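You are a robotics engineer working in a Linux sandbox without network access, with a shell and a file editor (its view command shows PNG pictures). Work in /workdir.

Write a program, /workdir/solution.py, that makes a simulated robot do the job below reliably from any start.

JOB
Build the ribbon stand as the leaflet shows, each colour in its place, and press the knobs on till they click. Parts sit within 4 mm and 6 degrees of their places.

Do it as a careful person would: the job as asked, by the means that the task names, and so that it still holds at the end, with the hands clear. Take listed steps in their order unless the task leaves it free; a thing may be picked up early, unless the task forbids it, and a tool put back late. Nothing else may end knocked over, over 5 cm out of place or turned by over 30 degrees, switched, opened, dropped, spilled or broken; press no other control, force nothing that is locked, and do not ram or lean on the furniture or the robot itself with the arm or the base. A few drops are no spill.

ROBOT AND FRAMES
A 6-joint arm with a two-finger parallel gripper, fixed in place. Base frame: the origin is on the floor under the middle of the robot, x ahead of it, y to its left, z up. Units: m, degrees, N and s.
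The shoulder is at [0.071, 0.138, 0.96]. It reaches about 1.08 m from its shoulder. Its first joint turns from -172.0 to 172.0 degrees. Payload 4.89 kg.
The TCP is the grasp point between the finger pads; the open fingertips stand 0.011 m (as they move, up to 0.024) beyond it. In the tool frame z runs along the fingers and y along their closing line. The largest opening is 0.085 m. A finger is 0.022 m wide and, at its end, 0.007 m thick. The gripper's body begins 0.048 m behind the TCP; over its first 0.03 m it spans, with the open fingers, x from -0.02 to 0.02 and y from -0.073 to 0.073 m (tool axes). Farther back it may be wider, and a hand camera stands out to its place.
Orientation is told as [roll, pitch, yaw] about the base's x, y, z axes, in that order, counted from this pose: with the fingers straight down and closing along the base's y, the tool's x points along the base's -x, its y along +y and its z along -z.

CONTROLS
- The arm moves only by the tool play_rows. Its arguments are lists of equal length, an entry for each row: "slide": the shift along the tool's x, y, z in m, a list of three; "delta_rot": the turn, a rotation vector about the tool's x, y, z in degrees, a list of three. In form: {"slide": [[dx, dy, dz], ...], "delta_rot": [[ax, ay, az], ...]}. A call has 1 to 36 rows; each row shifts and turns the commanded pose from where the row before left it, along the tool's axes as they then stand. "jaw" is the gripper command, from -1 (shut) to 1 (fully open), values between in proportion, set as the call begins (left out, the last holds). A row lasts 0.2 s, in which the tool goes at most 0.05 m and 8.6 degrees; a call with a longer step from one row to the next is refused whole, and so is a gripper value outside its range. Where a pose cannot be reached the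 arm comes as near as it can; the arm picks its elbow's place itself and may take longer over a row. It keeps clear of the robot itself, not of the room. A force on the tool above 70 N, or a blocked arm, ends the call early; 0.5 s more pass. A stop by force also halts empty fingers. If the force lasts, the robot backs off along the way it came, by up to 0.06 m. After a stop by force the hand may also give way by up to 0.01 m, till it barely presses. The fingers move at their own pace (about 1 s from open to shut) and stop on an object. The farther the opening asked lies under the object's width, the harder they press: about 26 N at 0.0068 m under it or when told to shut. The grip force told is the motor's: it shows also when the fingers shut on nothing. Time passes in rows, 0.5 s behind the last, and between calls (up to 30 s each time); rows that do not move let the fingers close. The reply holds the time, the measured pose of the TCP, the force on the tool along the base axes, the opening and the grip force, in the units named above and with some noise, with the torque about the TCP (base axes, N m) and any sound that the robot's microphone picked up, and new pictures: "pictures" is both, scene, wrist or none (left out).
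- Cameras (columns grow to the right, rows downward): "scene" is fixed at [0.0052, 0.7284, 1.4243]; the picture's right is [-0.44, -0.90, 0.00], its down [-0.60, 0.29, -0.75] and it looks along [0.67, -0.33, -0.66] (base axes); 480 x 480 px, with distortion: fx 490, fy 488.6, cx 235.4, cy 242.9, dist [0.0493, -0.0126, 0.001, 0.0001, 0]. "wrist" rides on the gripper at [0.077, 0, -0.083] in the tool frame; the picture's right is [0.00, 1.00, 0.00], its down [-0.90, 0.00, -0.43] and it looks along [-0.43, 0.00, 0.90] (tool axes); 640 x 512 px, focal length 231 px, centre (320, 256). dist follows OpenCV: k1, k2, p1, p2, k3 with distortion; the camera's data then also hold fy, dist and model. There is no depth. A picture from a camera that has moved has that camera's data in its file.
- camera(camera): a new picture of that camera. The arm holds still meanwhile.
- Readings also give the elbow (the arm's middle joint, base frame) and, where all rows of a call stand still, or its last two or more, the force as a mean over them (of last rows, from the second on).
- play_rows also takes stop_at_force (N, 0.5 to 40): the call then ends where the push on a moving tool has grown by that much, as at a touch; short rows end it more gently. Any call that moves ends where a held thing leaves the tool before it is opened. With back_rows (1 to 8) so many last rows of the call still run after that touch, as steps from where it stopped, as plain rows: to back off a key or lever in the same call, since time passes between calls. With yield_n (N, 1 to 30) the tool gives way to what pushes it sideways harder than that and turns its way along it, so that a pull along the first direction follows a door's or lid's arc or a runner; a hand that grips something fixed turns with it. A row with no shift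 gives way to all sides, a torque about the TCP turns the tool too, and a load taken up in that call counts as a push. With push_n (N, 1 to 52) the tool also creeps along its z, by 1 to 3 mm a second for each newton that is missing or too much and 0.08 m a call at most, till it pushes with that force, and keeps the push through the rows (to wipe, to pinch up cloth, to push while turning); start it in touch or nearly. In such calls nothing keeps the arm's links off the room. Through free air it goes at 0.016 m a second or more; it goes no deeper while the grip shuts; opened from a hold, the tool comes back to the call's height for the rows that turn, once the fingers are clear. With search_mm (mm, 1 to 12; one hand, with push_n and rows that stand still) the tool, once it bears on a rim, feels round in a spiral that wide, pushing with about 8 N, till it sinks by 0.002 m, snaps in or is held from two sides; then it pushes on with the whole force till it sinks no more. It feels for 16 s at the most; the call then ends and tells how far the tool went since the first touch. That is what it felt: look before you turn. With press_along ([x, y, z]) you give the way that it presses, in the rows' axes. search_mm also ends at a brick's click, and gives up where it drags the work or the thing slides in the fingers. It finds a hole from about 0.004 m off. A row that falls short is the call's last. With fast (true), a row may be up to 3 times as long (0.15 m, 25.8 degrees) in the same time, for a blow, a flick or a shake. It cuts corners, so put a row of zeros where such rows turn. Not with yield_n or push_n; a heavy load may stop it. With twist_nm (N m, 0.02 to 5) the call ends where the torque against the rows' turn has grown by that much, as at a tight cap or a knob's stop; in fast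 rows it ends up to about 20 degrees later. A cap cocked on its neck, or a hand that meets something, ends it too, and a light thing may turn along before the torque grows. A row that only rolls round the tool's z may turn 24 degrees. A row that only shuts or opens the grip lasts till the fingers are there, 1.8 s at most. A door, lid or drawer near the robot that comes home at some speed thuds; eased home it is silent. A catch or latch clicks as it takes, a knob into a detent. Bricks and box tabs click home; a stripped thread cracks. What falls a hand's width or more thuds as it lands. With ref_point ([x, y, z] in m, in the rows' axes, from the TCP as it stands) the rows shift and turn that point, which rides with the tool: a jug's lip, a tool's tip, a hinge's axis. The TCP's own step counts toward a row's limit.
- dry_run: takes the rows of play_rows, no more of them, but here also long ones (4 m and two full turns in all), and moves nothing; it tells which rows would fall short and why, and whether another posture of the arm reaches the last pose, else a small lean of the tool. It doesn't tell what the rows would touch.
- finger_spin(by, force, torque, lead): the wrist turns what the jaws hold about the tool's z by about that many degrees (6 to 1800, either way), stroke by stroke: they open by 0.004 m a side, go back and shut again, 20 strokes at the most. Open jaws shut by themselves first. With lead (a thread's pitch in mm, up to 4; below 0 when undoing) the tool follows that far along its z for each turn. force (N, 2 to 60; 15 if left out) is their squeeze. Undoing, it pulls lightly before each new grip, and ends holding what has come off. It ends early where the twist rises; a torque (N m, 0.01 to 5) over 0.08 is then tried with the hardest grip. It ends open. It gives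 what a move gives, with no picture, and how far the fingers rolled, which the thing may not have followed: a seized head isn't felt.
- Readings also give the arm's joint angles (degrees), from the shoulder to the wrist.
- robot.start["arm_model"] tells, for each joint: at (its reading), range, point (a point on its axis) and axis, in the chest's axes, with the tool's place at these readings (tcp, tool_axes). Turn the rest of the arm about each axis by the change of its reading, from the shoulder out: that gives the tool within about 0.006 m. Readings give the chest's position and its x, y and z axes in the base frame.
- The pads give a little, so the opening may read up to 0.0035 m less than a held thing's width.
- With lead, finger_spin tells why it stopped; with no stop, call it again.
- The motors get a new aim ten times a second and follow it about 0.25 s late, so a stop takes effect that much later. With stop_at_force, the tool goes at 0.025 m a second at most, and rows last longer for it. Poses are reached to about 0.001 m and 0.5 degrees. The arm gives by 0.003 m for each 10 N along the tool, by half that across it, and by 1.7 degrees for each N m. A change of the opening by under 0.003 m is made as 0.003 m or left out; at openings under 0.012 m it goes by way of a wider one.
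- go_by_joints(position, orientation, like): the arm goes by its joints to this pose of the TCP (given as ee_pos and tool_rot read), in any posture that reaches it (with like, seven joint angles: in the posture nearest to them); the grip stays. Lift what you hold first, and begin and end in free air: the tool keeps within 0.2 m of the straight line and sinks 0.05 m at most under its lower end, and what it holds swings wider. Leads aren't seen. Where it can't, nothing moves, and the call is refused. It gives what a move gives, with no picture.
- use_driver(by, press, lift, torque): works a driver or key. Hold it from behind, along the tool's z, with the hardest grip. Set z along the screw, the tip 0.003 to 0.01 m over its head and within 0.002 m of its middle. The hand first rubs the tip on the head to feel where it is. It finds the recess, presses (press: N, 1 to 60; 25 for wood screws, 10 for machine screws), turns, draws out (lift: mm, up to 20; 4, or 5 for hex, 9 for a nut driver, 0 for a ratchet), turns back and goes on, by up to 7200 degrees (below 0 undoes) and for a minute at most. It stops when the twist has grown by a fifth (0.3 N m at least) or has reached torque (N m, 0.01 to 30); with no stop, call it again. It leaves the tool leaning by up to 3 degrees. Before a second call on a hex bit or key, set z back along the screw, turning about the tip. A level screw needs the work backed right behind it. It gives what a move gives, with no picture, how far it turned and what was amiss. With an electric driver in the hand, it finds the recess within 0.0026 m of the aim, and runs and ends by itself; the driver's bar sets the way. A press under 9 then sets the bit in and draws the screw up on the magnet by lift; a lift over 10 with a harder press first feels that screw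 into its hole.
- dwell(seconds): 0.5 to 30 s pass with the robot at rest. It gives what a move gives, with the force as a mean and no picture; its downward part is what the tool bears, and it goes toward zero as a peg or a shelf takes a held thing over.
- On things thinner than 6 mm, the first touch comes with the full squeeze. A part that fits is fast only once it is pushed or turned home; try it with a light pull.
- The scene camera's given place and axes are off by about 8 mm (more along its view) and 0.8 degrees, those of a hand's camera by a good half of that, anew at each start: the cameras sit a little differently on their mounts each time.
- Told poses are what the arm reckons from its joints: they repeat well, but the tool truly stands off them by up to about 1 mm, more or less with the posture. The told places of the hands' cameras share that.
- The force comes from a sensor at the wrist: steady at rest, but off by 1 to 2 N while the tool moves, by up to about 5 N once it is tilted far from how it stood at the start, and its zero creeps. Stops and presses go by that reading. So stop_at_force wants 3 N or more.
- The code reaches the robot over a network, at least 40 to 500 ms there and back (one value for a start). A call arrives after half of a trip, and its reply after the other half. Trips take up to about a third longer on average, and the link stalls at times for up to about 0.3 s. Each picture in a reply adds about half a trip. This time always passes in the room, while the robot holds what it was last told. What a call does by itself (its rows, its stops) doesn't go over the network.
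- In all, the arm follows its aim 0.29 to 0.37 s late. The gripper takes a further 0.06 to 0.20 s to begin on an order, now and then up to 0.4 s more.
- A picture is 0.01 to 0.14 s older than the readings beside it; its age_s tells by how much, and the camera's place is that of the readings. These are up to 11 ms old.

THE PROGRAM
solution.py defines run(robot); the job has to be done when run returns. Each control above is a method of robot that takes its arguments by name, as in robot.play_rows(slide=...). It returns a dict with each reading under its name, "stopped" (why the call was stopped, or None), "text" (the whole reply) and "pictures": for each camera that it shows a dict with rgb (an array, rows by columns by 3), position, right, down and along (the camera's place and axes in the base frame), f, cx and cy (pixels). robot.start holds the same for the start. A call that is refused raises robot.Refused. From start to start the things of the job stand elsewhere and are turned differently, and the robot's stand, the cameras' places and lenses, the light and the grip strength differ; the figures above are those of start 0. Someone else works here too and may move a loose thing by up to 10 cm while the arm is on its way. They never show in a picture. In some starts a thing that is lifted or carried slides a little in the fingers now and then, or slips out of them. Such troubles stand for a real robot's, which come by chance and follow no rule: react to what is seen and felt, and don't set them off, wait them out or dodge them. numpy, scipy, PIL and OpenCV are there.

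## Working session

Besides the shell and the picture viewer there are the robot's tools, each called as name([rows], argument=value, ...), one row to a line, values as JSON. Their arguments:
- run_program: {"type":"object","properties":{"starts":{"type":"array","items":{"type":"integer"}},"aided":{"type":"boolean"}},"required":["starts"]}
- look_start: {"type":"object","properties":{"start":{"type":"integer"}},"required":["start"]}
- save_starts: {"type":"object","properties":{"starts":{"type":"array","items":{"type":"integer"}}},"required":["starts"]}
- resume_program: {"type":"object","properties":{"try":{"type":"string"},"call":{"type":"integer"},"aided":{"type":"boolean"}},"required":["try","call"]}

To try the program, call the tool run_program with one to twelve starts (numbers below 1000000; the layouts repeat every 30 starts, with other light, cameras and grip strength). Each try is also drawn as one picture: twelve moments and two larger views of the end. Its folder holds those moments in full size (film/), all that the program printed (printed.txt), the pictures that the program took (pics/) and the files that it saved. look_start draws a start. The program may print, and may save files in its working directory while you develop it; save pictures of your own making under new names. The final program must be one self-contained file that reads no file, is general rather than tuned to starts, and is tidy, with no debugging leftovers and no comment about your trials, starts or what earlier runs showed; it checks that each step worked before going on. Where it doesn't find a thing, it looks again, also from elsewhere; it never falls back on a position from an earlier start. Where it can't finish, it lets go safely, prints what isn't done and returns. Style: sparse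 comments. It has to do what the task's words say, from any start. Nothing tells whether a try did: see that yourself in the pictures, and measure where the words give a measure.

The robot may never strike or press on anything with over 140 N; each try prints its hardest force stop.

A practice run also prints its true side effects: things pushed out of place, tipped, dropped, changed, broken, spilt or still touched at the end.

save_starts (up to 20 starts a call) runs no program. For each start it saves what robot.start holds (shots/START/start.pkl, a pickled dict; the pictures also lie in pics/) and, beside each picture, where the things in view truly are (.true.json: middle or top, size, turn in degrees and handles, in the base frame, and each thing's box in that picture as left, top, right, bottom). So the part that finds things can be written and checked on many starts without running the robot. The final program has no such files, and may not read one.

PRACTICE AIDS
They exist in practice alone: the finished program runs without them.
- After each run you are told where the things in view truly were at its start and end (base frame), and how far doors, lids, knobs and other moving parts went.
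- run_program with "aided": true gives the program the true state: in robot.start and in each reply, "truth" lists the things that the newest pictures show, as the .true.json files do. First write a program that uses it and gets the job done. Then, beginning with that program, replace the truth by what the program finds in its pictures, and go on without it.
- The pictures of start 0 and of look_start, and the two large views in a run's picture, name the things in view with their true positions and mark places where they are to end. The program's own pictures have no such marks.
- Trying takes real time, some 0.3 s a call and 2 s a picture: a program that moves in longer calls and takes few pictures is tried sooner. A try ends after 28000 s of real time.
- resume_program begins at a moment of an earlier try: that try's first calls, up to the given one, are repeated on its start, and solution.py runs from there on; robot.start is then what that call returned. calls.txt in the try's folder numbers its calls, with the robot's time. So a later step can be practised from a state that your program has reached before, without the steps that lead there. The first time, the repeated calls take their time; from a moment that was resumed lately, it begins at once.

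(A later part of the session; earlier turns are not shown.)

```bash
cd /workdir && cat src/c_fit.py src/d_find.py
```

```text
def circle(count):
    angle = np.arange(count) * 2 * np.pi / count
    return np.stack([np.cos(angle), np.sin(angle), np.zeros(count)], 1)


def lathe(*profile):
    return np.vstack([radius * circle(48) + z * UP for radius, z in profile])


def block(length, width, low, high):
    return np.array(list(itertools.product((-length / 2, length / 2), (-width / 2, width / 2), (low, high))))


def likeness(rgb, hue, width, saturation):
    """How well colours suit a part; faces in shadow that mirror the room look dark grey."""
    h, s, v = np.moveaxis(cv2.cvtColor(rgb, cv2.COLOR_RGB2HSV), -1, 0)
    coloured = np.clip(2.5 - np.abs(wrap(h - hue)) / (0.6 * width), 0, 1) * np.clip(2 * s / saturation - 1.2, 0, 1)
    return np.maximum(coloured, 0.6 * np.clip(3 - 5 * v, 0, 1) * (s * v < 0.09))


class Shape:
    """Where a part's colour ends: the outline of convex pieces, less what shown() rules out, and rings
    on its top or bottom face, as (centre, radius, 1 if the colour lies inside or else -1)."""

    def __init__(self, colour, pieces=(), rings=(), shown=None):
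        self.colour, self.pieces, self.rings, self.shown = colour, pieces, rings, shown

    def faces(self):
        return Shape(self.colour, rings=self.rings)

    def outline(self, view, pose):
        """Points in the part's frame, and the outward normals of their pictures."""
        points, normals, eye = [np.zeros((0, 3))], [np.zeros((0, 2))], pose.inv()(view.eye.p)
        flat = [view.project(pose(piece)).astype(np.float32) for piece in self.pieces]
        hulls = [cv2.convexHull(pixels, returnPoints=False)[:, 0] for pixels in flat]
        for k, (piece, hull) in enumerate(zip(self.pieces, hulls)):
            after = np.roll(hull, -1)
            sides = flat[k][after] - flat[k][hull]
            lengths = np.linalg.norm(sides, axis=1).clip(1e-3, 800)
            ends = np.cumsum(lengths)
            count = int(np.clip(ends[-1] / 2, 24, 60 if self.rings and len(piece) > 8 else 160))
            along = (np.arange(count) + 0.5) * ends[-1] / count
            side = np.searchsorted(ends, along)
            back = ((ends[side] - along) / lengths[side])[:, None]
            spots = piece[after[side]] * (1 - back) + piece[hull[side]] * back
            out = unit(sides[side] @ np.array([[0.0, -1.0], [1.0, 0.0]]))
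            keep = np.ones(count, bool) if self.shown is None else self.shown(spots, eye)
            for other in set(range(len(hulls))) - {k}:
                keep &= [cv2.pointPolygonTest(flat[other][hulls[other]], tuple(pixel), True) < -0.5
                         for pixel in view.project(pose(spots))]
            points.append(spots[keep])
            normals.append(out[keep])
        for centre, radius, sense in self.rings:
            if unit(eye - centre)[2] * (1 if centre[2] else -1) > 0.3:
                spokes = circle(int(np.clip(2000 * radius, 16, 48)))
                spots = centre + radius * spokes
                across = np.cross(spots - eye, np.cross(UP, spokes))
                across *= sense * np.sign((across * spokes).sum(1, keepdims=True))
                points.append(spots)
                normals.append(unit((across @ pose.R.T @ view.eye.R)[:, :2]))
        return np.vstack(points), np.vstack(normals)

    def edges(self, view, pose, reach):
        """Outline points, the edge found across each within reach (pixels), normals, and which were found."""
        points, normals = self.outline(view, pose)
        pixels = view.project(pose(points))
        shown = view.shows(pixels + 2 * normals, reach + 3)
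        if view.screen:
            shown &= ~view.screen.hides(view.eye.p, pose(points))
        points, pixels, normals = points[shown], pixels[shown], normals[shown]
        if not len(points):
            return points, pixels, normals, np.zeros(0, bool)
        steps = np.arange(-reach - 2.5, reach + 2.51, 0.25)
        colours = view.sample(pixels[:, None] + steps[:, None] * normals[:, None])
        change = 4 * np.linalg.norm(gaussian_filter1d(colours, 2.5, axis=1, order=1, mode="nearest"), axis=2)
        own = likeness(gaussian_filter1d(colours, 2, axis=1, mode="nearest"), *self.colour)
        crest = change[:, 10:-10] * (change[:, 10:-10] >= np.maximum(change[:, 9:-11], change[:, 11:-9]))
        score = np.sqrt(crest) * (crest > 0.025) * np.maximum(own[:, 2:-18], own[:, 6:-14]) * (1 - 0.6 * own[:, 15:-5])
        row, at = np.arange(len(points)), score.argmax(1) + 10
        before, peak, behind = change[row, at - 1], change[row, at], change[row, at + 1]
        found = score.max(1) > 0.05
        offset = steps[at] + found * 0.125 * (before - behind) / np.minimum(before - 2 * peak + behind, -1e-6)
        return points, pixels + offset[:, None] * normals, normals, found


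REFUTED, CONFIRMED = 0.35, 0.58


def fit(shape, views, pose, shift, tilt=(0, 0, 0), pivot=(0, 0, 0), reaches=(5, 3, 2)):
    """Lays the shape's outline on the views' edges. shift (mm) and tilt (degrees) tell how far the pose
    may be off along and about each axis. Returns the pose and the share of the outline that matches,
    taken in its worst direction; a half where nothing of it is in sight."""
    spread = np.array([*np.multiply(shift, 1e-3), *tilt, 0.25])
    anchor = pose(pivot)

    def posed(x):
        R = turn(x[3:6] * spread[3:6]) @ pose.R
        return Pose(anchor + x[:3] * spread[:3] - R @ pivot, R)

    def misses(x):
        now = posed(x)
        return x[6] * spread[6] + np.concatenate([((view.project(now(points)) - pixels) * normals).sum(1)[found]
                                                  for view, points, pixels, normals, found in seen])

    if not views:
        return pose, 0.5
    x = np.zeros(7)
    for reach in reaches:
        seen = [(view, *shape.edges(view, posed(x), reach)) for view in views]
        for scale in (reach / 2, reach / 3, reach / 4):
            miss = misses(x)
            slope = np.stack([(misses(x + 0.01 * e) - miss) * 100 if s else 0 * miss
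                              for e, s in zip(np.eye(7), spread)], 1)
            weighted = slope.T / (1 + (miss / scale) ** 2) ** 2 / max(1, scale ** 2)
            x -= np.linalg.solve(weighted @ slope + np.eye(7), weighted @ miss + x)
    expected = np.vstack([normals for *_, normals, _ in seen])
    matched = np.vstack([normals[found] for *_, normals, found in seen]) / np.sqrt(1 + misses(x) ** 4)[:, None]
    shares = np.linalg.eigvals(np.linalg.solve(expected.T @ expected + 2 * np.eye(2), matched.T @ matched + np.eye(2)))
    return posed(x), float(shares.real.min())


class Kind:
    """A kind of part. Its frame is in the middle of its underside. Solids are (length, width, bottom, top),
    round where the width is None; a colour is a hue, its range and the least saturation."""

    def __init__(self, name, solids, shape):
        self.name, self.solids, self.shape, self.colour = name, solids, shape, shape.colour
        self.height = solids[-1][3]
        self.width = solids[0][1] or solids[0][0]
        self.middle = self.height / 2 * UP
        self.surface = np.vstack([corners(solid) for solid in solids])
        self.round = solids[0][1] is None
        self.length = max(solids[0][0], self.height)

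    def centred(self, middle, axes):
        return Pose(middle - axes @ self.middle, axes)


def corners(solid):
    length, width, low, high = solid
    if width:
        return np.vstack([block(length * share, width, low, high) for share in np.linspace(0, 1, 9)])
    return lathe(*[(length / 2, z) for z in np.linspace(low, high, 2 + int((high - low) / 0.035))])


def spool(name, hue, height):
    def beside_flange(points, eye):
        share = (np.clip(eye[2], 0, height) - points[:, 2:]) / (eye[2] - points[:, 2:] + 1e-9)
        return np.linalg.norm((points + share * (eye - points))[:, :2], axis=1) > 0.0287

    rings = [(z * UP, radius, sense) for z in (0, height) for radius, sense in ((0.0245, 1), (0.0134, -1))]
    ribbon = lathe((0.0264, 0.0012), (0.0264, height - 0.0012))
    return Kind(name + " spool", [(0.056, None, 0, height)], Shape((hue, 15, 0.22), [ribbon], rings, beside_flange))


def board(name, length, width, height, low=0.0, holes=()):
    def not_glancing(points, eye):
        half = np.array([length, width]) / 2
        facing = np.sign(points[:, :2]) * unit(eye - points)[:, :2]
        return ~((np.abs(points[:, :2]) > half - 1e-5) & (facing > 0) & (facing < 0.38)).any(1)

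    rings = [(np.array([x, 0, z]), 0.0055, -1) for x in holes for z in (0, height)]
    shape = Shape(WOOD, [block(length, width, low, height)], rings, not_glancing)
    return Kind(name, [(length, width, 0, height)], shape)


PITCH = 0.088
SHOULDER = 0.096
WOOD = (30, 14, 0.28)
BASE = board("base", 0.28, 0.1, 0.028, low=0.002)
RAIL = board("top rail", 0.224, 0.026, 0.01, holes=(-PITCH, 0, PITCH))
SPINDLE = Kind("spindle", [(0.016, None, 0, SHOULDER), (0.008, None, SHOULDER, 0.116)],
               Shape(WOOD, [lathe((0.0068, 0), (0.008, 0.0012), (0.008, 0.0952), (0.007, 0.0962)),
                            lathe((0.004, 0.09), (0.004, 0.1139), (0.002, 0.1163))]))
RACKED_SPINDLE = Shape(WOOD, SPINDLE.shape.pieces, shown=lambda points, eye: points[:, 2] > 0.035)
KNOB = Kind("knob", [(0.024, None, 0, 0.023)],
            Shape((352, 14, 0.35), [lathe((0.0101, 0), (0.0101, 0.012)),
                                    lathe((0.0095, 0.007), (0.0118, 0.016), (0.0118, 0.019), (0.0108, 0.0212), (0.007, 0.023))]))
RED, ORANGE = spool("red", 0, 0.033), spool("orange", 23, 0.033)
GREEN, YELLOW, PINK = spool("green", 132, 0.022), spool("yellow", 50, 0.022), spool("pink", 324, 0.022)
BLUE, PURPLE = spool("blue", 225, 0.033), spool("purple", 261, 0.033)
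SPOOLS = [RED, GREEN, BLUE, ORANGE, YELLOW, PURPLE, PINK]


def peaks(score, least, apart, count):
    score, found = score.copy(), []
    while len(found) < count and score.max() > least:
        row, column = np.unravel_index(score.argmax(), score.shape)
        found.append((row, column))
        cv2.circle(score, (int(column), int(row)), apart, 0, -1)
    return found


def contrast(image, inner, outer):
    return cv2.filter2D(image, -1, inner / inner.sum() - outer / outer.sum())


def face_colour(view, centre):
    """The spool whose colour shows on a level face with this centre, if any."""
    colours = view.sample(view.project(centre + 0.019 * circle(32)))
    hue, saturation, _ = cv2.cvtColor(np.median(colours, 0)[None, None], cv2.COLOR_RGB2HSV)[0, 0]
    kind = min(SPOOLS, key=lambda kind: abs(wrap(kind.colour[0] - hue)))
    return kind if saturation > 0.15 and abs(wrap(kind.colour[0] - hue)) < 25 else None


def find_spools(view, table):
    """The spools that lie flat on the table in one view, by the rings on their faces."""
    places = grid([*view.tool.p[:2], table + 0.028], 0.6, 0.002)
    radius = np.linalg.norm(grid((0, 0, 0), 0.028, 0.002), axis=2)
    score = contrast(-view.sample(view.project(places)).min(-1), abs(radius - 0.019) < 0.0045,
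                     (abs(radius - 0.0262) < 0.0014) | (abs(radius - 0.0116) < 0.0014))
    found = {}
    for at in peaks(score, 0.1, 20, 16):
        kind = face_colour(view, places[at])
        if kind and kind not in found and view.shows(view.project(places[at] + 0.026 * circle(12))).all():
            sight = places[at] - view.eye.p
            face = view.eye.p + sight * (table + kind.height - view.eye.p[2]) / sight[2]
            pose, match = fit(kind.shape.faces(), [view], Pose(face - kind.height * UP), (5, 5, 8), reaches=(2, 1.5))
            if match > 0.75:
                found[kind] = pose
    return found


def calibrate(mount, views, table):
    """Sets the camera's mounting error so that the spools agree between views. Returns the table's height."""
    mount.match_readings(views)
    sightings, spots = [], []
    for view in views:
        view.remount(mount)
        for kind, pose in find_spools(view, table).items():
            if norm(pose.p - view.eye.p) < 0.5:
                known = [k for k, (other, p) in enumerate(spots) if other is kind and norm((p - pose.p)[:2]) < 0.03]
                if not known:
                    spots.append((kind, pose.p))
                points, pixels, normals, found = kind.shape.faces().edges(view, pose, 1.5)
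                sightings.append((view, (known or [len(spots) - 1])[0], points[found], pixels[found], normals[found]))

    def misses(x):
        error = Pose(x[:3] * 1e-3, turn(x[3:6]))
        return [x[7] + ((view.project(points + np.r_[spots[k][1][:2], table] + 1e-3 * x[[8 + 2 * k, 9 + 2 * k, 6]],
                                      view.told.shifted(-mount.offset) * error) - pixels) * normals).sum(1)
                for view, k, points, pixels, normals in sightings]

    x = np.zeros(8 + 2 * len(spots))
    prior = np.r_[0.3, 0.3, 0.2, 3, 3, 3, 1.5, np.full(len(x) - 7, 0.01)]
    while len({id(sighting[0]) for sighting in sightings}) >= 3:
        x = least_squares(lambda x: np.concatenate(misses(x) + [prior * x]), x, loss="soft_l1").x
        errors = [np.sqrt(np.mean(miss ** 2)) for miss in misses(x)]
        if max(errors) < 0.6:
            mount.error = Pose(x[:3] * 1e-3, turn(x[3:6]))
            for view in views:
                view.remount(mount)
            return table + x[6] * 1e-3
        del sightings[int(np.argmax(errors))]
    return None


def occupancy(views, masks, places):
    """For each place, the share of the views that show it in which it has the mask's colour."""
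    votes = seen = 0
    for view, mask in zip(views, masks):
        pixels = view.project(places)
        votes = votes + view.sample(pixels, mask * view.free)
        seen = seen + view.sample(pixels, view.free)
    return votes / np.maximum(seen, min(2, len(views)))


def best_views(views, kind, pose, count=3):
    showing = [view for view in views if view.shows(view.project(pose(kind.surface))).mean() > 0.7]
    return sorted(showing, key=lambda view: norm(view.eye.p - pose.p))[:count]


def find_standing(kind, views, centre, reach, count):
    """Poses of upright parts of a kind whose undersides are at the centre's height, the best first."""
    length, width = kind.solids[0][:2]
    step = 0.004 if width else 0.003
    heights = (0.045, 0.065, 0.085) if kind is SPINDLE else (0.6 * kind.height,)
    places, masks = grid(centre, reach, step), [view.coloured(*kind.colour) for view in views]
    filled = np.min([occupancy(views, masks, places + z * UP) for z in heights], 0) ** 2
    near = grid((0, 0, 0), 0.55 * length + 0.03, step)
    yaws = np.arange(0, 180, 4) if width else [0]
    scores = []
    for yaw in yaws:
        outside = (np.maximum(abs(near @ level(yaw)) - length / 2, abs(near @ level(yaw + 90)) - width / 2)
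                   if width else np.linalg.norm(near, axis=2) - length / 2)
        scores.append(contrast(filled, outside < -0.002, abs(outside - 0.016) < 0.007))
    found = []
    for at in peaks(np.max(scores, 0), 0.2, int(0.02 / step), count + 5):
        pose = Pose(places[at], turn([0, 0, yaws[np.argmax([score[at] for score in scores])]]))
        pose, match = fit(RACKED_SPINDLE if kind is SPINDLE else kind.shape, best_views(views, kind, pose), pose,
                          (6, 6, 0.5), (0, 0, 3 if width else 0), reaches=(7, 4, 2) if width else (3, 2))
        if match > 0.42 and all(norm(pose.p - other.p) > 0.015 for _, other in found):
            found.append((match, pose))
    return [pose for _, pose in sorted(found, key=lambda item: -item[0])[:count]]


def find_clouds(kind, views, centre, reach):
    """Clouds of places above the centre's height that show the kind's colour in the views."""
    step = 0.003 if reach < 0.35 else 0.005
    masks = [view.coloured(*kind.colour) for view in views]
    places = np.array([grid(centre + z * UP, reach, step) for z in np.arange(0.004, 0.14, 0.006)], np.float32)
    filled = np.array([occupancy(views, masks, layer) for layer in places]) > 0.72
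    numbers = label(binary_dilation(filled, iterations=2))[0][filled]
    places, clouds = places[filled], []
    volume = sum(length * (width or 0.8 * length) * (high - low) for length, width, low, high in kind.solids)
    for number in np.unique(numbers):
        cloud = places[numbers == number].astype(float)
        if 0.08 < len(cloud) * 0.006 * step ** 2 / volume < 9:
            clouds.append(cloud)
    return clouds


def guess_poses(kind, cloud):
    middle = cloud.mean(0)
    if kind not in (SPINDLE, RAIL):
        tilts = {0: 360, 45: 60, 90: 30, 180: 360} if kind is KNOB else {0: 360, 25: 60, 55: 45, 90: 24}
        return [kind.centred(middle, turn([0, 0, yaw]) @ turn([0, tilt, 0]))
                for tilt, step in tilts.items() for yaw in range(0, 360, step)]
    axis = np.linalg.svd(cloud - middle, full_matrices=False)[2][0]
    guesses = []
    for axis in (axis, level(heading(axis)) if abs(axis[2]) < 0.8 or kind is RAIL else UP):
        span = (cloud - middle) @ axis
        attitudes = ([leaning(axis), leaning(-axis)] if kind is SPINDLE else
                     [leaning(axis) @ turn([0, -90, 0]) @ turn([roll, 0, 0]) for roll in (0, 90)])
        guesses += [kind.centred(middle + along * axis, axes) for axes in attitudes
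                    for along in (span.min() + kind.length / 2, 0, span.max() - kind.length / 2)]
    return guesses


def settled(kind, pose, table):
    """The same pose, put the usual way round, and made exact if it stands upright."""
    middle, axes = pose(kind.middle), pose.R
    if axes[2, 2] < 0 and kind not in (SPINDLE, KNOB):
        axes = axes @ turn([180, 0, 0])
    if kind.round:
        axes = np.eye(3) if axes[2, 2] > np.cos(np.radians(14 if kind is KNOB else 2.5)) else leaning(axes[:, 2])
    elif abs(axes[2, 0]) < 0.015 and abs(axes[2, 1]) < 0.2:
        axes = turn([0, 0, heading(axes[:, 0])])
    pose = kind.centred(middle, axes)
    return pose.at_height(table) if axes[2, 2] > 0.9999 and abs(pose.p[2] - table) < 0.004 else pose


def find_fallen(kind, views, cloud, table):
    """The pose, in any attitude, that best explains a cloud, and its match."""
    fits = []
    for guess in guess_poses(kind, cloud):
        guess = guess.shifted(max(0, table - guess(kind.surface)[:, 2].min()) * UP)
        fits.append(fit(kind.shape, views, guess, (8, 8, 8), (20, 20, 20), kind.middle, reaches=(10, 6, 3)))
    fits = [fit(kind.shape, views, pose, (3, 3, 3), (10, 10, 10), kind.middle, reaches=(4, 3, 2))
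            for pose, _ in sorted(fits, key=lambda item: -item[1])[:5]]
    pose, match = max(fits, key=lambda item: item[1] * (item[0](kind.surface)[:, 2].min() > table - 0.006))
    return settled(kind, pose, table), match


def find_hold(kind, views, hold):
    """Where a part is in the hand: where it was, unless it shows clearly that it has slid between the pads."""
    pads = Pose([0, 0, 0.012])
    pivot = kind.middle if kind is KNOB else hold.inv()(pads.p)
    twist = 1 if kind is RAIL else 0.2
    still, match = fit(kind.shape, views, hold, (0.15, 0.5, 0.15), (0.3, 0.05, twist), pivot, reaches=(4, 2))
    if match > 0.5:
        return still
    choices = [(max(match + 0.15, 0.5), still)]
    pitches, play = ((0,), 0.2) if kind is KNOB else ((0, -5, 5, -11, 11), 0.5 if kind is SPINDLE else 3)
    for x, z, pitch in itertools.product((0, -0.006, 0.006, -0.012, 0.012), (-0.002, 0.007), pitches):
        slid = pads * Pose([x, 0, z], turn([0, pitch, 0])) * pads.inv() * hold
        slid, match = fit(kind.shape, views, slid, (4, 0.5, 4), (0.3, play, twist), pivot, reaches=(10, 6, 3, 2))
        choices.append((match - 0.005 * hold.gap(slid)[1] - 3 * norm(slid(pivot) - hold(pivot)), slid))
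    return max(choices, key=lambda choice: choice[0])[1]


def label_contrast(views, base):
    """How much redder the middle of the base's -y side is than the rest of it; None if no view shows it."""
    face = base(np.array([[(x, -0.05, z) for x in np.linspace(-0.09, 0.09, 37)] for z in (0.01, 0.015, 0.02)]))
    middle = np.abs(np.linspace(-0.09, 0.09, 37)) < 0.036
    votes = []
    for view in views:
        sight = view.eye.p - face[1, 18]
        pixels = view.project(face)
        if -unit(sight) @ base.R[:, 1] * 0.016 * view.f / norm(sight) > 2.5 and view.shows(pixels[:, middle]).mean() > 0.8:
            wood = view.sample(pixels, view.coloured(32, 14, 0.3))
            red = view.sample(pixels, view.coloured(350, 24, 0.15))
            if wood[:, ~middle].mean() > 0.5:
                votes.append(red[:, middle].mean() - wood[:, middle].mean())
    return float(np.median(votes)) if votes else None


def find_leaflet(views, table):
    """The leaning sheet, from print matched between views: a pose with x along its foot and y up its slope."""
    sift, matcher = cv2.SIFT_create(contrastThreshold=0.025), cv2.BFMatcher()
    marks = [sift.detectAndCompute(np.clip(view.rgb.mean(2) * 210, 0, 255).astype(np.uint8),
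                                   view.free.astype(np.uint8)) for view in views]
    cloud = []
    for (a, (spots_a, codes_a)), (b, (spots_b, codes_b)) in itertools.combinations(zip(views, marks), 2):
        if norm(a.eye.p - b.eye.p) < 0.12 or min(len(spots_a), len(spots_b)) < 2:
            continue
        for best, second in matcher.knnMatch(codes_a, codes_b, 2):
            if best.distance < 0.8 * second.distance:
                u, v = a.rays(spots_a[best.queryIdx].pt), b.rays(spots_b[best.trainIdx].pt)
                s, t = np.linalg.lstsq(np.column_stack([u, -v]), b.eye.p - a.eye.p, rcond=None)[0]
                point = a.eye.p + s * u
                if 0.1 < s < 1 and norm(point - b.eye.p - t * v) < 0.003 and 0.01 < point[2] - table < 0.3:
                    cloud.append(point)
    cloud, on_sheet = np.array(cloud), np.zeros(0, bool)
    if len(cloud) < 20:
        return None
    for a, b, c in cloud[np.random.default_rng(0).integers(len(cloud), size=(600, 3))]:
        normal = unit(np.cross(b - a, c - a))
        close = (np.abs((cloud - a) @ normal) < 0.005) & (np.linalg.norm(cloud - (a + b + c) / 3, axis=1) < 0.3)
        if 0.15 < abs(normal[2]) < 0.8 and close.sum() > on_sheet.sum():
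            on_sheet = close
    if on_sheet.sum() < 20:
        return None
    middle = cloud[on_sheet].mean(0)
    normal = np.linalg.svd(cloud[on_sheet] - middle, full_matrices=False)[2][2]
    normal *= np.sign(normal[2])
    along = unit(np.cross(UP, normal))
    slope = np.cross(normal, along)
    middle = middle + along * np.mean(np.percentile((cloud[on_sheet] - middle) @ along, (2, 98)))
    return Pose(middle - slope * (middle[2] - table) / slope[2], np.column_stack([along, slope, normal]))
```

```bash
cd /workdir && cat src/e_move.py src/f_bench.py src/g_scout.py
```

```text
class Setback(Exception):
    """A step did not work out; it may be tried again."""


class Arm:
    """The robot's controls, in terms of poses in the base frame."""

    def __init__(self, robot):
        self.robot = robot
        self.kinematics = Kinematics(robot.start)
        self.clicks = 0
        self.read(robot.start)
        self.mount = Mount(robot.start["pictures"]["wrist"], self.pose)

    def read(self, reply):
        self.reply = reply
        self.pose = Pose(reply["ee_pos"], Rotation.from_euler("xyz", reply["tool_rot"], degrees=True).as_matrix() @ TOOL_DOWN)
        self.opening = reply["gripper_width"]
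        self.support = reply["wrist_force"][2]
        self.clicks += any(sound in str(reply.get("heard")) for sound in ("snap", "click"))
        return reply["stopped"]

    def send(self, rows, **options):
        try:
            return self.read(self.robot.play_rows(slide=[row.p.tolist() for row in rows],
                                                  delta_rot=[turn_vector(row.R).tolist() for row in rows], **options))
        except self.robot.Refused as refusal:
            raise Setback(f"a move was refused: {refusal}") from refusal

    def look(self):
        if "wrist" not in self.reply["pictures"]:
            self.stay(1, pictures="wrist")
        return View(self.reply["pictures"]["wrist"], self.pose, self.opening, self.mount)

    def reaches(self, tool, margin=1.0):
        spare, roll, _ = self.kinematics.solve(tool)
        low, high = self.kinematics.roll_range
        return 0.012 * margin < spare < 0.61 - 0.01 * margin and low + 4 * margin < roll < high - 4 * margin

    def outward(self, point):
        return heading(point - self.kinematics.foot)

    def steps(self, corners, stride):
        """Poses along straight legs, eased at the corners, with the last joint kept within its range."""
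        poses = []
        for a, b in zip(corners, corners[1:]):
            roll_a, roll_b = self.kinematics.solve(a)[1], self.kinematics.solve(b)[1]
            a, b = a * Pose(R=turn([0, 0, -roll_a])), b * Pose(R=turn([0, 0, -roll_b]))
            distance, angle = a.gap(b)
            count = int(1.35 * max(distance / stride, (angle + abs(roll_b - roll_a)) / 8.4)) + 1
            for k in range(1, count + 1):
                share = k / count - 0.05 * np.sin(2 * np.pi * k / count)
                poses.append(a.towards(b, share) * Pose(R=turn([0, 0, roll_a + share * (roll_b - roll_a)])))
        return poses

    def play(self, poses, opening=None, **options):
        """Runs through the poses; returns why the arm stopped early, or None."""
        if opening is not None:
            options["jaw"] = float(np.clip(opening / 0.0425 - 1, -1, 1))
        rows = [a.inv() * b for a, b in zip([self.pose] + poses, poses)] + [Pose()] * 2
        for first in range(0, len(rows), 36):
            stopped = self.send(rows[first:first + 36], **options)
            if stopped:
                return stopped
        return None

    def move(self, *corners, stride=0.045, **options):
        return self.play(self.steps([self.pose, *corners], stride), **options)

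    def stay(self, rows, **options):
        return self.send([Pose()] * rows, **options)

    def grip(self, opening):
        self.stay(4, jaw=float(np.clip(opening / 0.0425 - 1, -1, 1)))

    def shift(self, by, stride=0.005, **options):
        """Sideways first, then up or down; the hand keeps its attitude."""
        count = int(norm(by) / stride) + 1
        across = min(count, int(norm(by[:2]) / stride) + 1)
        return self.play([self.pose.shifted(by * [min(1, k / across), min(1, k / across), k / count])
                          for k in range(1, count + 1)], **options)

    def square_up(self, goal):
        """The arm skips small turns, so it turns away and back until its heading is right."""
        for _ in range(5):
            if abs(turn_vector(goal.R @ self.pose.R.T)[2]) < 0.13:
                break
            self.play([Pose(goal.p + 0.004 * UP, turn([0, 0, 2.5]) @ goal.R), goal])

    def ease_off(self, unloaded):
        """Takes back the arm's give under a push from below."""
        if self.support - unloaded > 3:
            self.move(self.pose.shifted(0.0003 * (self.support - unloaded - 1) * UP))

    def press(self, force, rows=6, **options):
        self.stay(rows, push_n=force, press_along=(-UP @ self.pose.R).tolist(), **options)


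CAMERA = (0.083, 0, -0.096, 0.033)


@functools.lru_cache(None)
def hand_spheres(millimetres):
    """Rows of x, y, z and radius that stand for the hand and its camera at this opening."""
    spheres = [(0, 0, z, 0.041) for z in (-0.11, -0.14, -0.17, -0.2)] + [CAMERA, (0.055, 0, -0.12, 0.025)]
    points = [lathe((0.038, -0.075), (0.038, -0.09))[::2]]
    for piece in hand_pieces(millimetres / 1000):
        points += [np.linspace(a, b, 2 + int(norm(b - a) / 0.011)) for a, b in itertools.combinations(piece[:8], 2)]
    points = np.unique(np.round(np.vstack(points), 4), axis=0)
    return np.vstack([spheres, np.pad(points, ((0, 0), (0, 1)))])


class Obstacles:
    """Boxes and cylinders, as pairs of a pose and a solid."""

    def __init__(self, placed):
        self.axes = np.array([pose.R for pose, _ in placed])
        self.centres = np.array([pose((low + high) / 2 * UP) for pose, (_, _, low, high) in placed])
        self.halves = np.array([(length, width or length, high - low) for _, (length, width, low, high) in placed]) / 2
        self.round = np.array([solid[1] is None for _, solid in placed])

    def clearance(self, centres, radii=0.0):
        local = np.abs((centres[None] - self.centres[:, None]) @ self.axes)
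        local[self.round, :, 0] = np.hypot(local[self.round, :, 0], local[self.round, :, 1])
        local[self.round, :, 1] = -1
        beyond = local - self.halves[:, None]
        return float((np.linalg.norm(np.maximum(beyond, 0), axis=2) + np.minimum(beyond.max(2), 0) - radii).min())

    def hides(self, eye, points):
        start = (eye - self.centres)[:, None] @ self.axes
        sight = (points - eye)[None] @ self.axes + 1e-9
        crossings = np.stack([(side * self.halves[:, None] - start) / sight for side in (-1, 1)])
        enters, leaves = crossings.min(0).max(2), crossings.max(0).min(2)
        return ((enters < leaves) & (enters < 0.99) & (leaves > 0)).any(0)


class Part:
    def __init__(self, kind):
        self.kind, self.pose, self.seat = kind, None, None


class Seat:
    """A part's place in the base's frame, and the height from which the part is guided down to it."""

    def __init__(self, kind, side, height):
        self.kind, self.pose = kind, Pose([SIDES[side], 0, height])
        self.mouth = BASE.height if kind is SPINDLE else TIP
        self.name = f"{kind.name} ({side})"


# The leaflet's steps, seen with the label in front; the label is on the base's -y side.
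SIDES = {"left": -PITCH, "middle": 0.0, "right": PITCH}
FLOOR = 0.004
TIP = FLOOR + SPINDLE.height
SEATS = ([Seat(SPINDLE, side, FLOOR) for side in SIDES]
         + [Seat(RED, "left", 0.028), Seat(GREEN, "middle", 0.028), Seat(BLUE, "right", 0.028)]
         + [Seat(ORANGE, "left", 0.061), Seat(YELLOW, "middle", 0.05), Seat(PURPLE, "right", 0.061)]
         + [Seat(PINK, "middle", 0.072), Seat(RAIL, "middle", FLOOR + SHOULDER)]
         + [Seat(KNOB, side, FLOOR + SHOULDER + RAIL.height) for side in SIDES])
REST_HEIGHT = 0.014
RACK = [(0.17, 0.04, 0, 0.027), (0.21, 0.024, 0, 0.006)]
REST = [(0.19, 0.024, -REST_HEIGHT, 0)]
LEAFLET = [(0.47, 0.32, -0.01, 0.002)]
USUAL_TABLE_HEIGHT = 0.74
WIDE = 0.085


class Bench:
    """What is known of the things on the bench, and the arm's ways among them."""

    def __init__(self, arm, scene):
        self.arm = arm
        self.table = USUAL_TABLE_HEIGHT
        self.centre = scene["position"] + scene["along"] * (self.table - scene["position"][2]) / scene["along"][2]
        self.base = Part(BASE)
        self.parts = [Part(seat.kind) for seat in SEATS]
        self.fixtures = {}
        self.table_spots = []
        self.held = self.hold = None

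    def loose(self, kind=None):
        return [part for part in self.parts if kind in (None, part.kind) and not part.seat and part is not self.held]

    def open_seats(self):
        return [seat for seat in SEATS if all(part.seat is not seat for part in self.parts)]

    def set_base(self, pose):
        self.base.pose = pose
        for part in self.parts:
            if part.seat:
                part.pose = pose * part.seat.pose

    def on_table(self, point):
        return np.array([point[0], point[1], self.table])

    def bodies(self, skip=()):
        parts = [part for part in [self.base] + self.parts if part.pose and part is not self.held and part not in skip]
        return ([(part.pose, solid) for part in parts for solid in part.kind.solids]
                + [(pose, solid) for pose, solids in self.fixtures.values() for solid in solids])

    def obstacles(self, skip=(), sunk=0.0):
        return Obstacles(self.bodies(skip) + [(Pose((self.table - sunk) * UP), (9, 9, -1, 0))])

    def room(self, obstacles, tool, opening):
        hand = hand_spheres(round(opening * 1000))
        elbow, w1, w2, w3 = self.arm.kinematics.solve(tool)[2]
        links = [w3, (w2 + w3) / 2, w2, (w1 + w2) / 2, w1, 0.8 * w1 + 0.2 * elbow]
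        return obstacles.clearance(np.vstack([tool(hand[:, :3]), links]), np.r_[hand[:, 3], [0.06] * 6])

    def route(self, goal, opening):
        """Corners of the lowest way to the goal that has room to spare."""
        arm, obstacles = self.arm, self.obstacles()
        load = self.hold(self.held.kind.surface) if self.held else np.array([[0, 0, 0.024]])

        def room(tool):
            return min(self.room(obstacles, tool, opening), obstacles.clearance(tool(load)))

        ends = [arm.pose, goal]
        needed = min(0.015, room(arm.pose) - 0.001, room(goal) - 0.001)
        hang = max(end.p[2] - end(load)[:, 2].min() for end in ends)
        lowest = max(self.table + hang + (0.05 if self.held else 0.14), min(end.p[2] for end in ends))
        options = sorted(itertools.product(np.arange(0, 0.26, 0.025), (0, 0.04, 0.08, 0.14, 0.22, -0.06)),
                         key=lambda option: option[0] + abs(option[1]))
        for rise, pull in options:
            above = [end.at_height(max(lowest + rise, end.p[2])) for end in ends]
            drawn_in = [pose.shifted(-pull * level(arm.outward(pose.p))) for pose in above]
            corners = [arm.pose, *filter(arm.reaches, [above[0], *drawn_in, above[1]]), goal]
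            corners = corners[:1] + [b for a, b in zip(corners, corners[1:]) if sum(a.gap(b)) > 1e-6]
            if all(arm.reaches(pose, 0.5) and room(pose) > needed for pose in arm.steps(corners, 0.02)):
                return corners[1:]
        raise Setback("there is no free way for the arm")

    def travel(self, goal, opening=None):
        corners = self.route(goal, max(self.arm.opening, opening or 0))
        stopped = self.arm.move(*corners, stride=0.035 if self.held else 0.048, opening=opening, pictures="wrist")
        self.check_grip()
        if stopped or self.arm.pose.gap(goal)[0] > 0.015:
            raise Setback("the arm was stopped on its way")

    def check_grip(self):
        if self.held and self.arm.opening < min(self.held.kind.width - 0.006, 0.005 if self.held.kind is RAIL else 1):
            part, self.held = self.held, None
            part.pose = None
            raise Setback(f"the {part.kind.name} is not in the fingers")


# Where the hand goes for an overview: swing from the bench's middle, distance from the arm's foot, and lean.
STATIONS = [(-22, 0.6, 10), (0, 0.58, 10), (25, 0.6, 10), (18, 0.72, 28), (-5, 0.72, 28)]
OTHER_STATIONS = [(-30, 0.78, 12), (-12, 0.66, -12), (12, 0.66, -12), (34, 0.78, 12)]


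class Scout:
    """Finds things with the wrist camera and keeps the bench up to date."""

    def __init__(self, bench):
        self.bench, self.arm = bench, bench.arm

    def views_from(self, tools):
        views, held = [], self.bench.held
        for tool in filter(None, tools):
            try:
                self.bench.travel(tool, None if held else WIDE)
                views.append(self.arm.look())
            except Setback:
                if self.bench.held is not held:
                    raise
        return views

    def vantage(self, target, distance, yaw, slant, spread):
        """A free pose from which the camera looks at the target, towards yaw and slanted from straight down."""
        obstacles = self.bench.obstacles()
        options = itertools.product(np.arange(-spread, spread + 1, 15), (0, 10, -10, 20, -20, 35, -35, -50),
                                    (0, 0.03, 0.07, 0.12, 0.2), (0, 15, 30))
        for swing, lean, back, more in sorted(options, key=lambda o: abs(o[0]) + abs(o[1]) + 700 * o[2] + 2 * o[3]):
            if -12 <= slant + more - lean <= 26:
                R = hand_axes(yaw + swing, lean)
                eye = target - (distance + back) * hand_axes(yaw + swing, slant + more)[:, 2]
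                tool = Pose(eye - R @ self.arm.mount.on_tool.p, R)
                if self.arm.reaches(tool, 2) and self.bench.room(obstacles, tool, WIDE) > (0.1 if self.bench.held else 0.025):
                    return tool
        return None

    def views_of(self, target, distance):
        outward = self.arm.outward(target)
        return self.views_from([self.vantage(target, distance, outward + swing, 28, 75) for swing in (-105, 0, 105)])

    def overview(self, stations):
        facing, height = self.arm.outward(self.bench.centre), self.bench.table + 0.33
        return self.views_from([Pose(self.arm.kinematics.foot + radius * level(facing + swing),
                                     hand_axes(facing + swing, lean)).at_height(height) for swing, radius, lean in stations])

    def survey(self):
        bench = self.bench
        views = self.overview(STATIONS)
        self.identify(views, [])
        close = self.calibration_views()
        if not self.identify(views, close):
            views += self.overview(OTHER_STATIONS)
            self.identify(views, close)
        if not bench.base.pose:
            raise Setback("the base was not found")
        hull = cv2.convexHull(np.float32([part.pose.p[:2] for part in bench.parts + [bench.base] if part.pose]))
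        spots = grid(bench.base.pose.p, 0.7, 0.02).reshape(-1, 3)
        bench.table_spots = spots[[cv2.pointPolygonTest(hull, tuple(spot[:2]), False) >= 0 for spot in spots]]
        self.find_label(views + close)

    def calibration_views(self):
        """Views of one spool with the hand turned and leaning in different ways."""
        obstacles, choices = self.bench.obstacles(), []
        for spot in [part.pose.p for part in self.bench.parts if part.kind in SPOOLS and part.pose]:
            tools = []
            for swing, lean, distance in ((-120, 0, 0.17), (-40, 0, 0.12), (0, 25, 0.15), (40, -20, 0.15), (120, 0, 0.15)):
                R = hand_axes(self.arm.outward(spot) - 10 + swing, lean)
                tool = Pose(spot - distance * R[:, 2], R)
                if self.arm.reaches(tool, 2) and self.bench.room(obstacles, tool, WIDE) > 0.04:
                    tools.append(tool)
            choices.append((len(tools) - abs(norm(spot - self.arm.kinematics.foot) - 0.65), tools))
        return self.views_from(max(choices, key=lambda choice: choice[0])[1]) if choices else []

    def identify(self, views, close):
        """Calibrates the camera and finds the things as they are laid out; tells whether all were found."""
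        bench = self.bench
        table = calibrate(self.arm.mount, views + close, bench.table)
        bench.table = table or bench.table
        leaflet = find_leaflet(views, bench.table)
        if leaflet:
            bench.fixtures["leaflet"] = (leaflet * Pose([0, 0.15, 0]), LEAFLET)
        sightings = [(view, *item) for view in views + close for item in find_spools(view, bench.table).items()]
        for view, kind, pose in sorted(sightings, key=lambda item: -norm(item[0].eye.p - item[2].p)):
            bench.loose(kind)[0].pose = fit(kind.shape.faces(), [view], pose.at_height(bench.table), (5, 5, 0))[0]
        for kind, height in ((BASE, 0), (RAIL, REST_HEIGHT), (SPINDLE, 0), (KNOB, 0)):
            parts = bench.loose(kind) or [bench.base]
            poses = find_standing(kind, views, bench.on_table(bench.centre) + height * UP, 0.65, len(parts))
            for part, pose in itertools.zip_longest(parts, poses):
                part.pose = pose
        rail, spots = bench.loose(RAIL)[0].pose, [part.pose.p for part in bench.loose(SPINDLE) if part.pose]
        if rail:
            bench.fixtures["rest"] = (rail, REST)
        if spots:
            bench.fixtures["rack"] = (Pose(np.mean(spots, 0), turn([0, 0, heading(spots[-1] - spots[0])])), RACK)
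        return bool(table and leaflet and all(part.pose for part in bench.parts + [bench.base]))

    def find_label(self, views):
        """Turns the base's frame so that the label is on its -y side."""
        bench = self.bench
        sides = [bench.base.pose, bench.base.pose * Pose(R=turn([0, 0, 180]))]
        sides.sort(key=lambda pose: -pose.R[:, 1] @ level(self.arm.outward(pose.p)))
        for side in sides:
            views = views + self.views_from([self.vantage(side([0, -0.05, 0.014]), 0.2, heading(side.R[:, 1]), 35, 45)])
            if (label_contrast(views, side) or 0) > 0:
                bench.set_base(side)
                return
        bench.set_base(max(sides, key=lambda side: label_contrast(views, side) or 0))

    def screened(self, views, part, from_tool=False):
        """Copies of the views that leave out what other things hide of the part."""
        bench, copies = self.bench, [copy.copy(view) for view in views]
        for view in copies:
            frame = view.tool.inv() if from_tool else Pose()
            bodies = bench.bodies([part])
            if bench.held and bench.held is not part:
                bodies += [(view.tool * bench.hold, solid) for solid in bench.held.kind.solids]
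            view.eye = frame * view.eye
            view.screen = Obstacles([(frame * pose, solid) for pose, solid in bodies]) if bodies else None
        return copies

    def track(self, part, views):
        """Refines where a loose part is; returns how well it matches there."""
        kind, pose = part.kind, part.pose
        if pose.R[2, 2] > 0.9999:
            shift, tilt = (5, 5, 0.3), (0.3, 0.3, 0) if kind is SPINDLE else (0, 0, 0 if kind.round else 2)
        else:
            shift, tilt = (3, 3, 0.3), (0.5, 0.5, 3)
        pose, match = fit(kind.shape, self.screened(views, part), pose, shift, tilt, kind.middle, reaches=(8, 4, 2))
        if match > CONFIRMED:
            part.pose = pose
        return match

    def track_base(self, views):
        match = self.track(self.bench.base, views)
        self.bench.set_base(self.bench.base.pose.at_height(self.bench.table))
        return match

    def measure_hold(self, view):
        bench = self.bench
        bench.hold = find_hold(bench.held.kind, self.screened([view], bench.held, from_tool=True), bench.hold)

    def on_seat(self, part, seat, views, least=CONFIRMED):
        """Whether the views show the part on this seat."""
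        kind, place = part.kind, self.bench.base.pose * seat.pose
        tilt = (0, 0, 0) if kind is KNOB else (1, 1, 0 if kind.round else 1)
        pose, match = fit(kind.shape, self.screened(views, part), place, (1.5, 1.5, 1.5), tilt, kind.middle)
        return match > least and norm(pose(kind.middle) - place(kind.middle)) < (0.0045 if kind is KNOB else 0.0035)

    def find_base(self, views):
        """Finds the base again after it has been moved."""
        bench, before = self.bench, self.bench.base.pose
        for stations in ([], STATIONS, OTHER_STATIONS):
            views = views + self.overview(stations)
            for pose in find_standing(BASE, views, before.p, 0.35, 1):
                turned = wrap(heading(pose.R[:, 0]) - heading(before.R[:, 0]), 180)
                bench.set_base(Pose(pose.p, turn([0, 0, turned]) @ before.R))
                self.track_base(views)
                if abs(turned) > 50:
                    self.find_label(views)
                return
        raise Setback("the base was not found")

    def clouds(self, part, views, spot, reach):
        """Patches of the part's colour that no known thing accounts for, the nearest to the spot first."""
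        bench, kind = self.bench, part.kind
        alike = [other.pose(1.06 * other.kind.surface) for other in bench.parts
                 if other.pose and other is not part and abs(wrap(other.kind.colour[0] - kind.colour[0])) < 25]
        alike += [pose(corners(solids[0])) for name, (pose, solids) in bench.fixtures.items() if name == "leaflet"]
        copies = [copy.copy(view) for view in views]
        for view in copies:
            unexplained = np.ones_like(view.free)
            if abs(kind.colour[0] - WOOD[0]) < 25:
                view.paint(unexplained, bench.base.pose(1.06 * BASE.surface), 0)
            if kind is SPINDLE:
                unexplained[view.paler()] = 1
            elif kind in SPOOLS:
                unexplained[view.hsv[..., 1] > 0.55] = 1
            for points in alike:
                view.paint(unexplained, points, 0)
            view.free = cv2.erode(view.free * unexplained, np.ones((3, 3)))
        clouds = [cloud for cloud in find_clouds(kind, copies, bench.on_table(spot), reach)
                  if norm((cloud.mean(0) - self.arm.kinematics.foot)[:2]) < 1.15] if len(views) > 1 else []
        return sorted(clouds, key=lambda cloud: (0.1 + norm((cloud.mean(0) - spot)[:2])) / len(cloud) ** 0.5)

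    def search(self, part, views, spot, reach):
        """Finds a lost part in the views, however it lies, and takes a closer look where they leave doubt."""
        kind, table = part.kind, self.bench.table
        for cloud in self.clouds(part, views, spot, reach)[:3]:
            middle = cloud.mean(0)
            showing = best_views(views, KNOB, Pose(middle))
            pose, match = find_fallen(kind, self.screened(showing, part), cloud, table)
            if match < 0.7 or kind is KNOB or max(norm(view.eye.p - middle) for view in showing) > 0.38:
                close = self.views_of(middle, 0.14 + 0.5 * kind.length)
                cloud = (self.clouds(part, close, middle, 0.04 + 0.6 * kind.length) + [cloud])[0]
                pose, match = find_fallen(kind, self.screened(close, part), cloud, table)
            if match > CONFIRMED:
                part.pose = pose
                return True
        return False

    def search_bench(self, part):
        for stations in (STATIONS, OTHER_STATIONS):
            if self.search(part, self.overview(stations), self.bench.centre, 0.75):
                return
        raise Setback(f"the {part.kind.name} was not found")

    def review(self, spot):
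        """Looks round a spot where something went wrong, and finds what is no longer where it was."""
        bench = self.bench
        views = self.views_of(bench.on_table(spot) + 0.02 * UP, 0.28)
        if self.track_base(views) < REFUTED:
            self.find_base(views)
        for part in bench.loose():
            if part.pose and norm((part.pose.p - spot)[:2]) < 0.22:
                if self.track(part, best_views(views, part.kind, part.pose)) < REFUTED:
                    part.pose = None
        for part in bench.loose():
            if not part.pose:
                seats = [seat for seat in bench.open_seats() if seat.kind is part.kind and self.on_seat(part, seat, views)]
                if seats:
                    part.seat, part.pose = seats[0], bench.base.pose * seats[0].pose
                else:
                    self.search(part, views, spot, 0.33)
```

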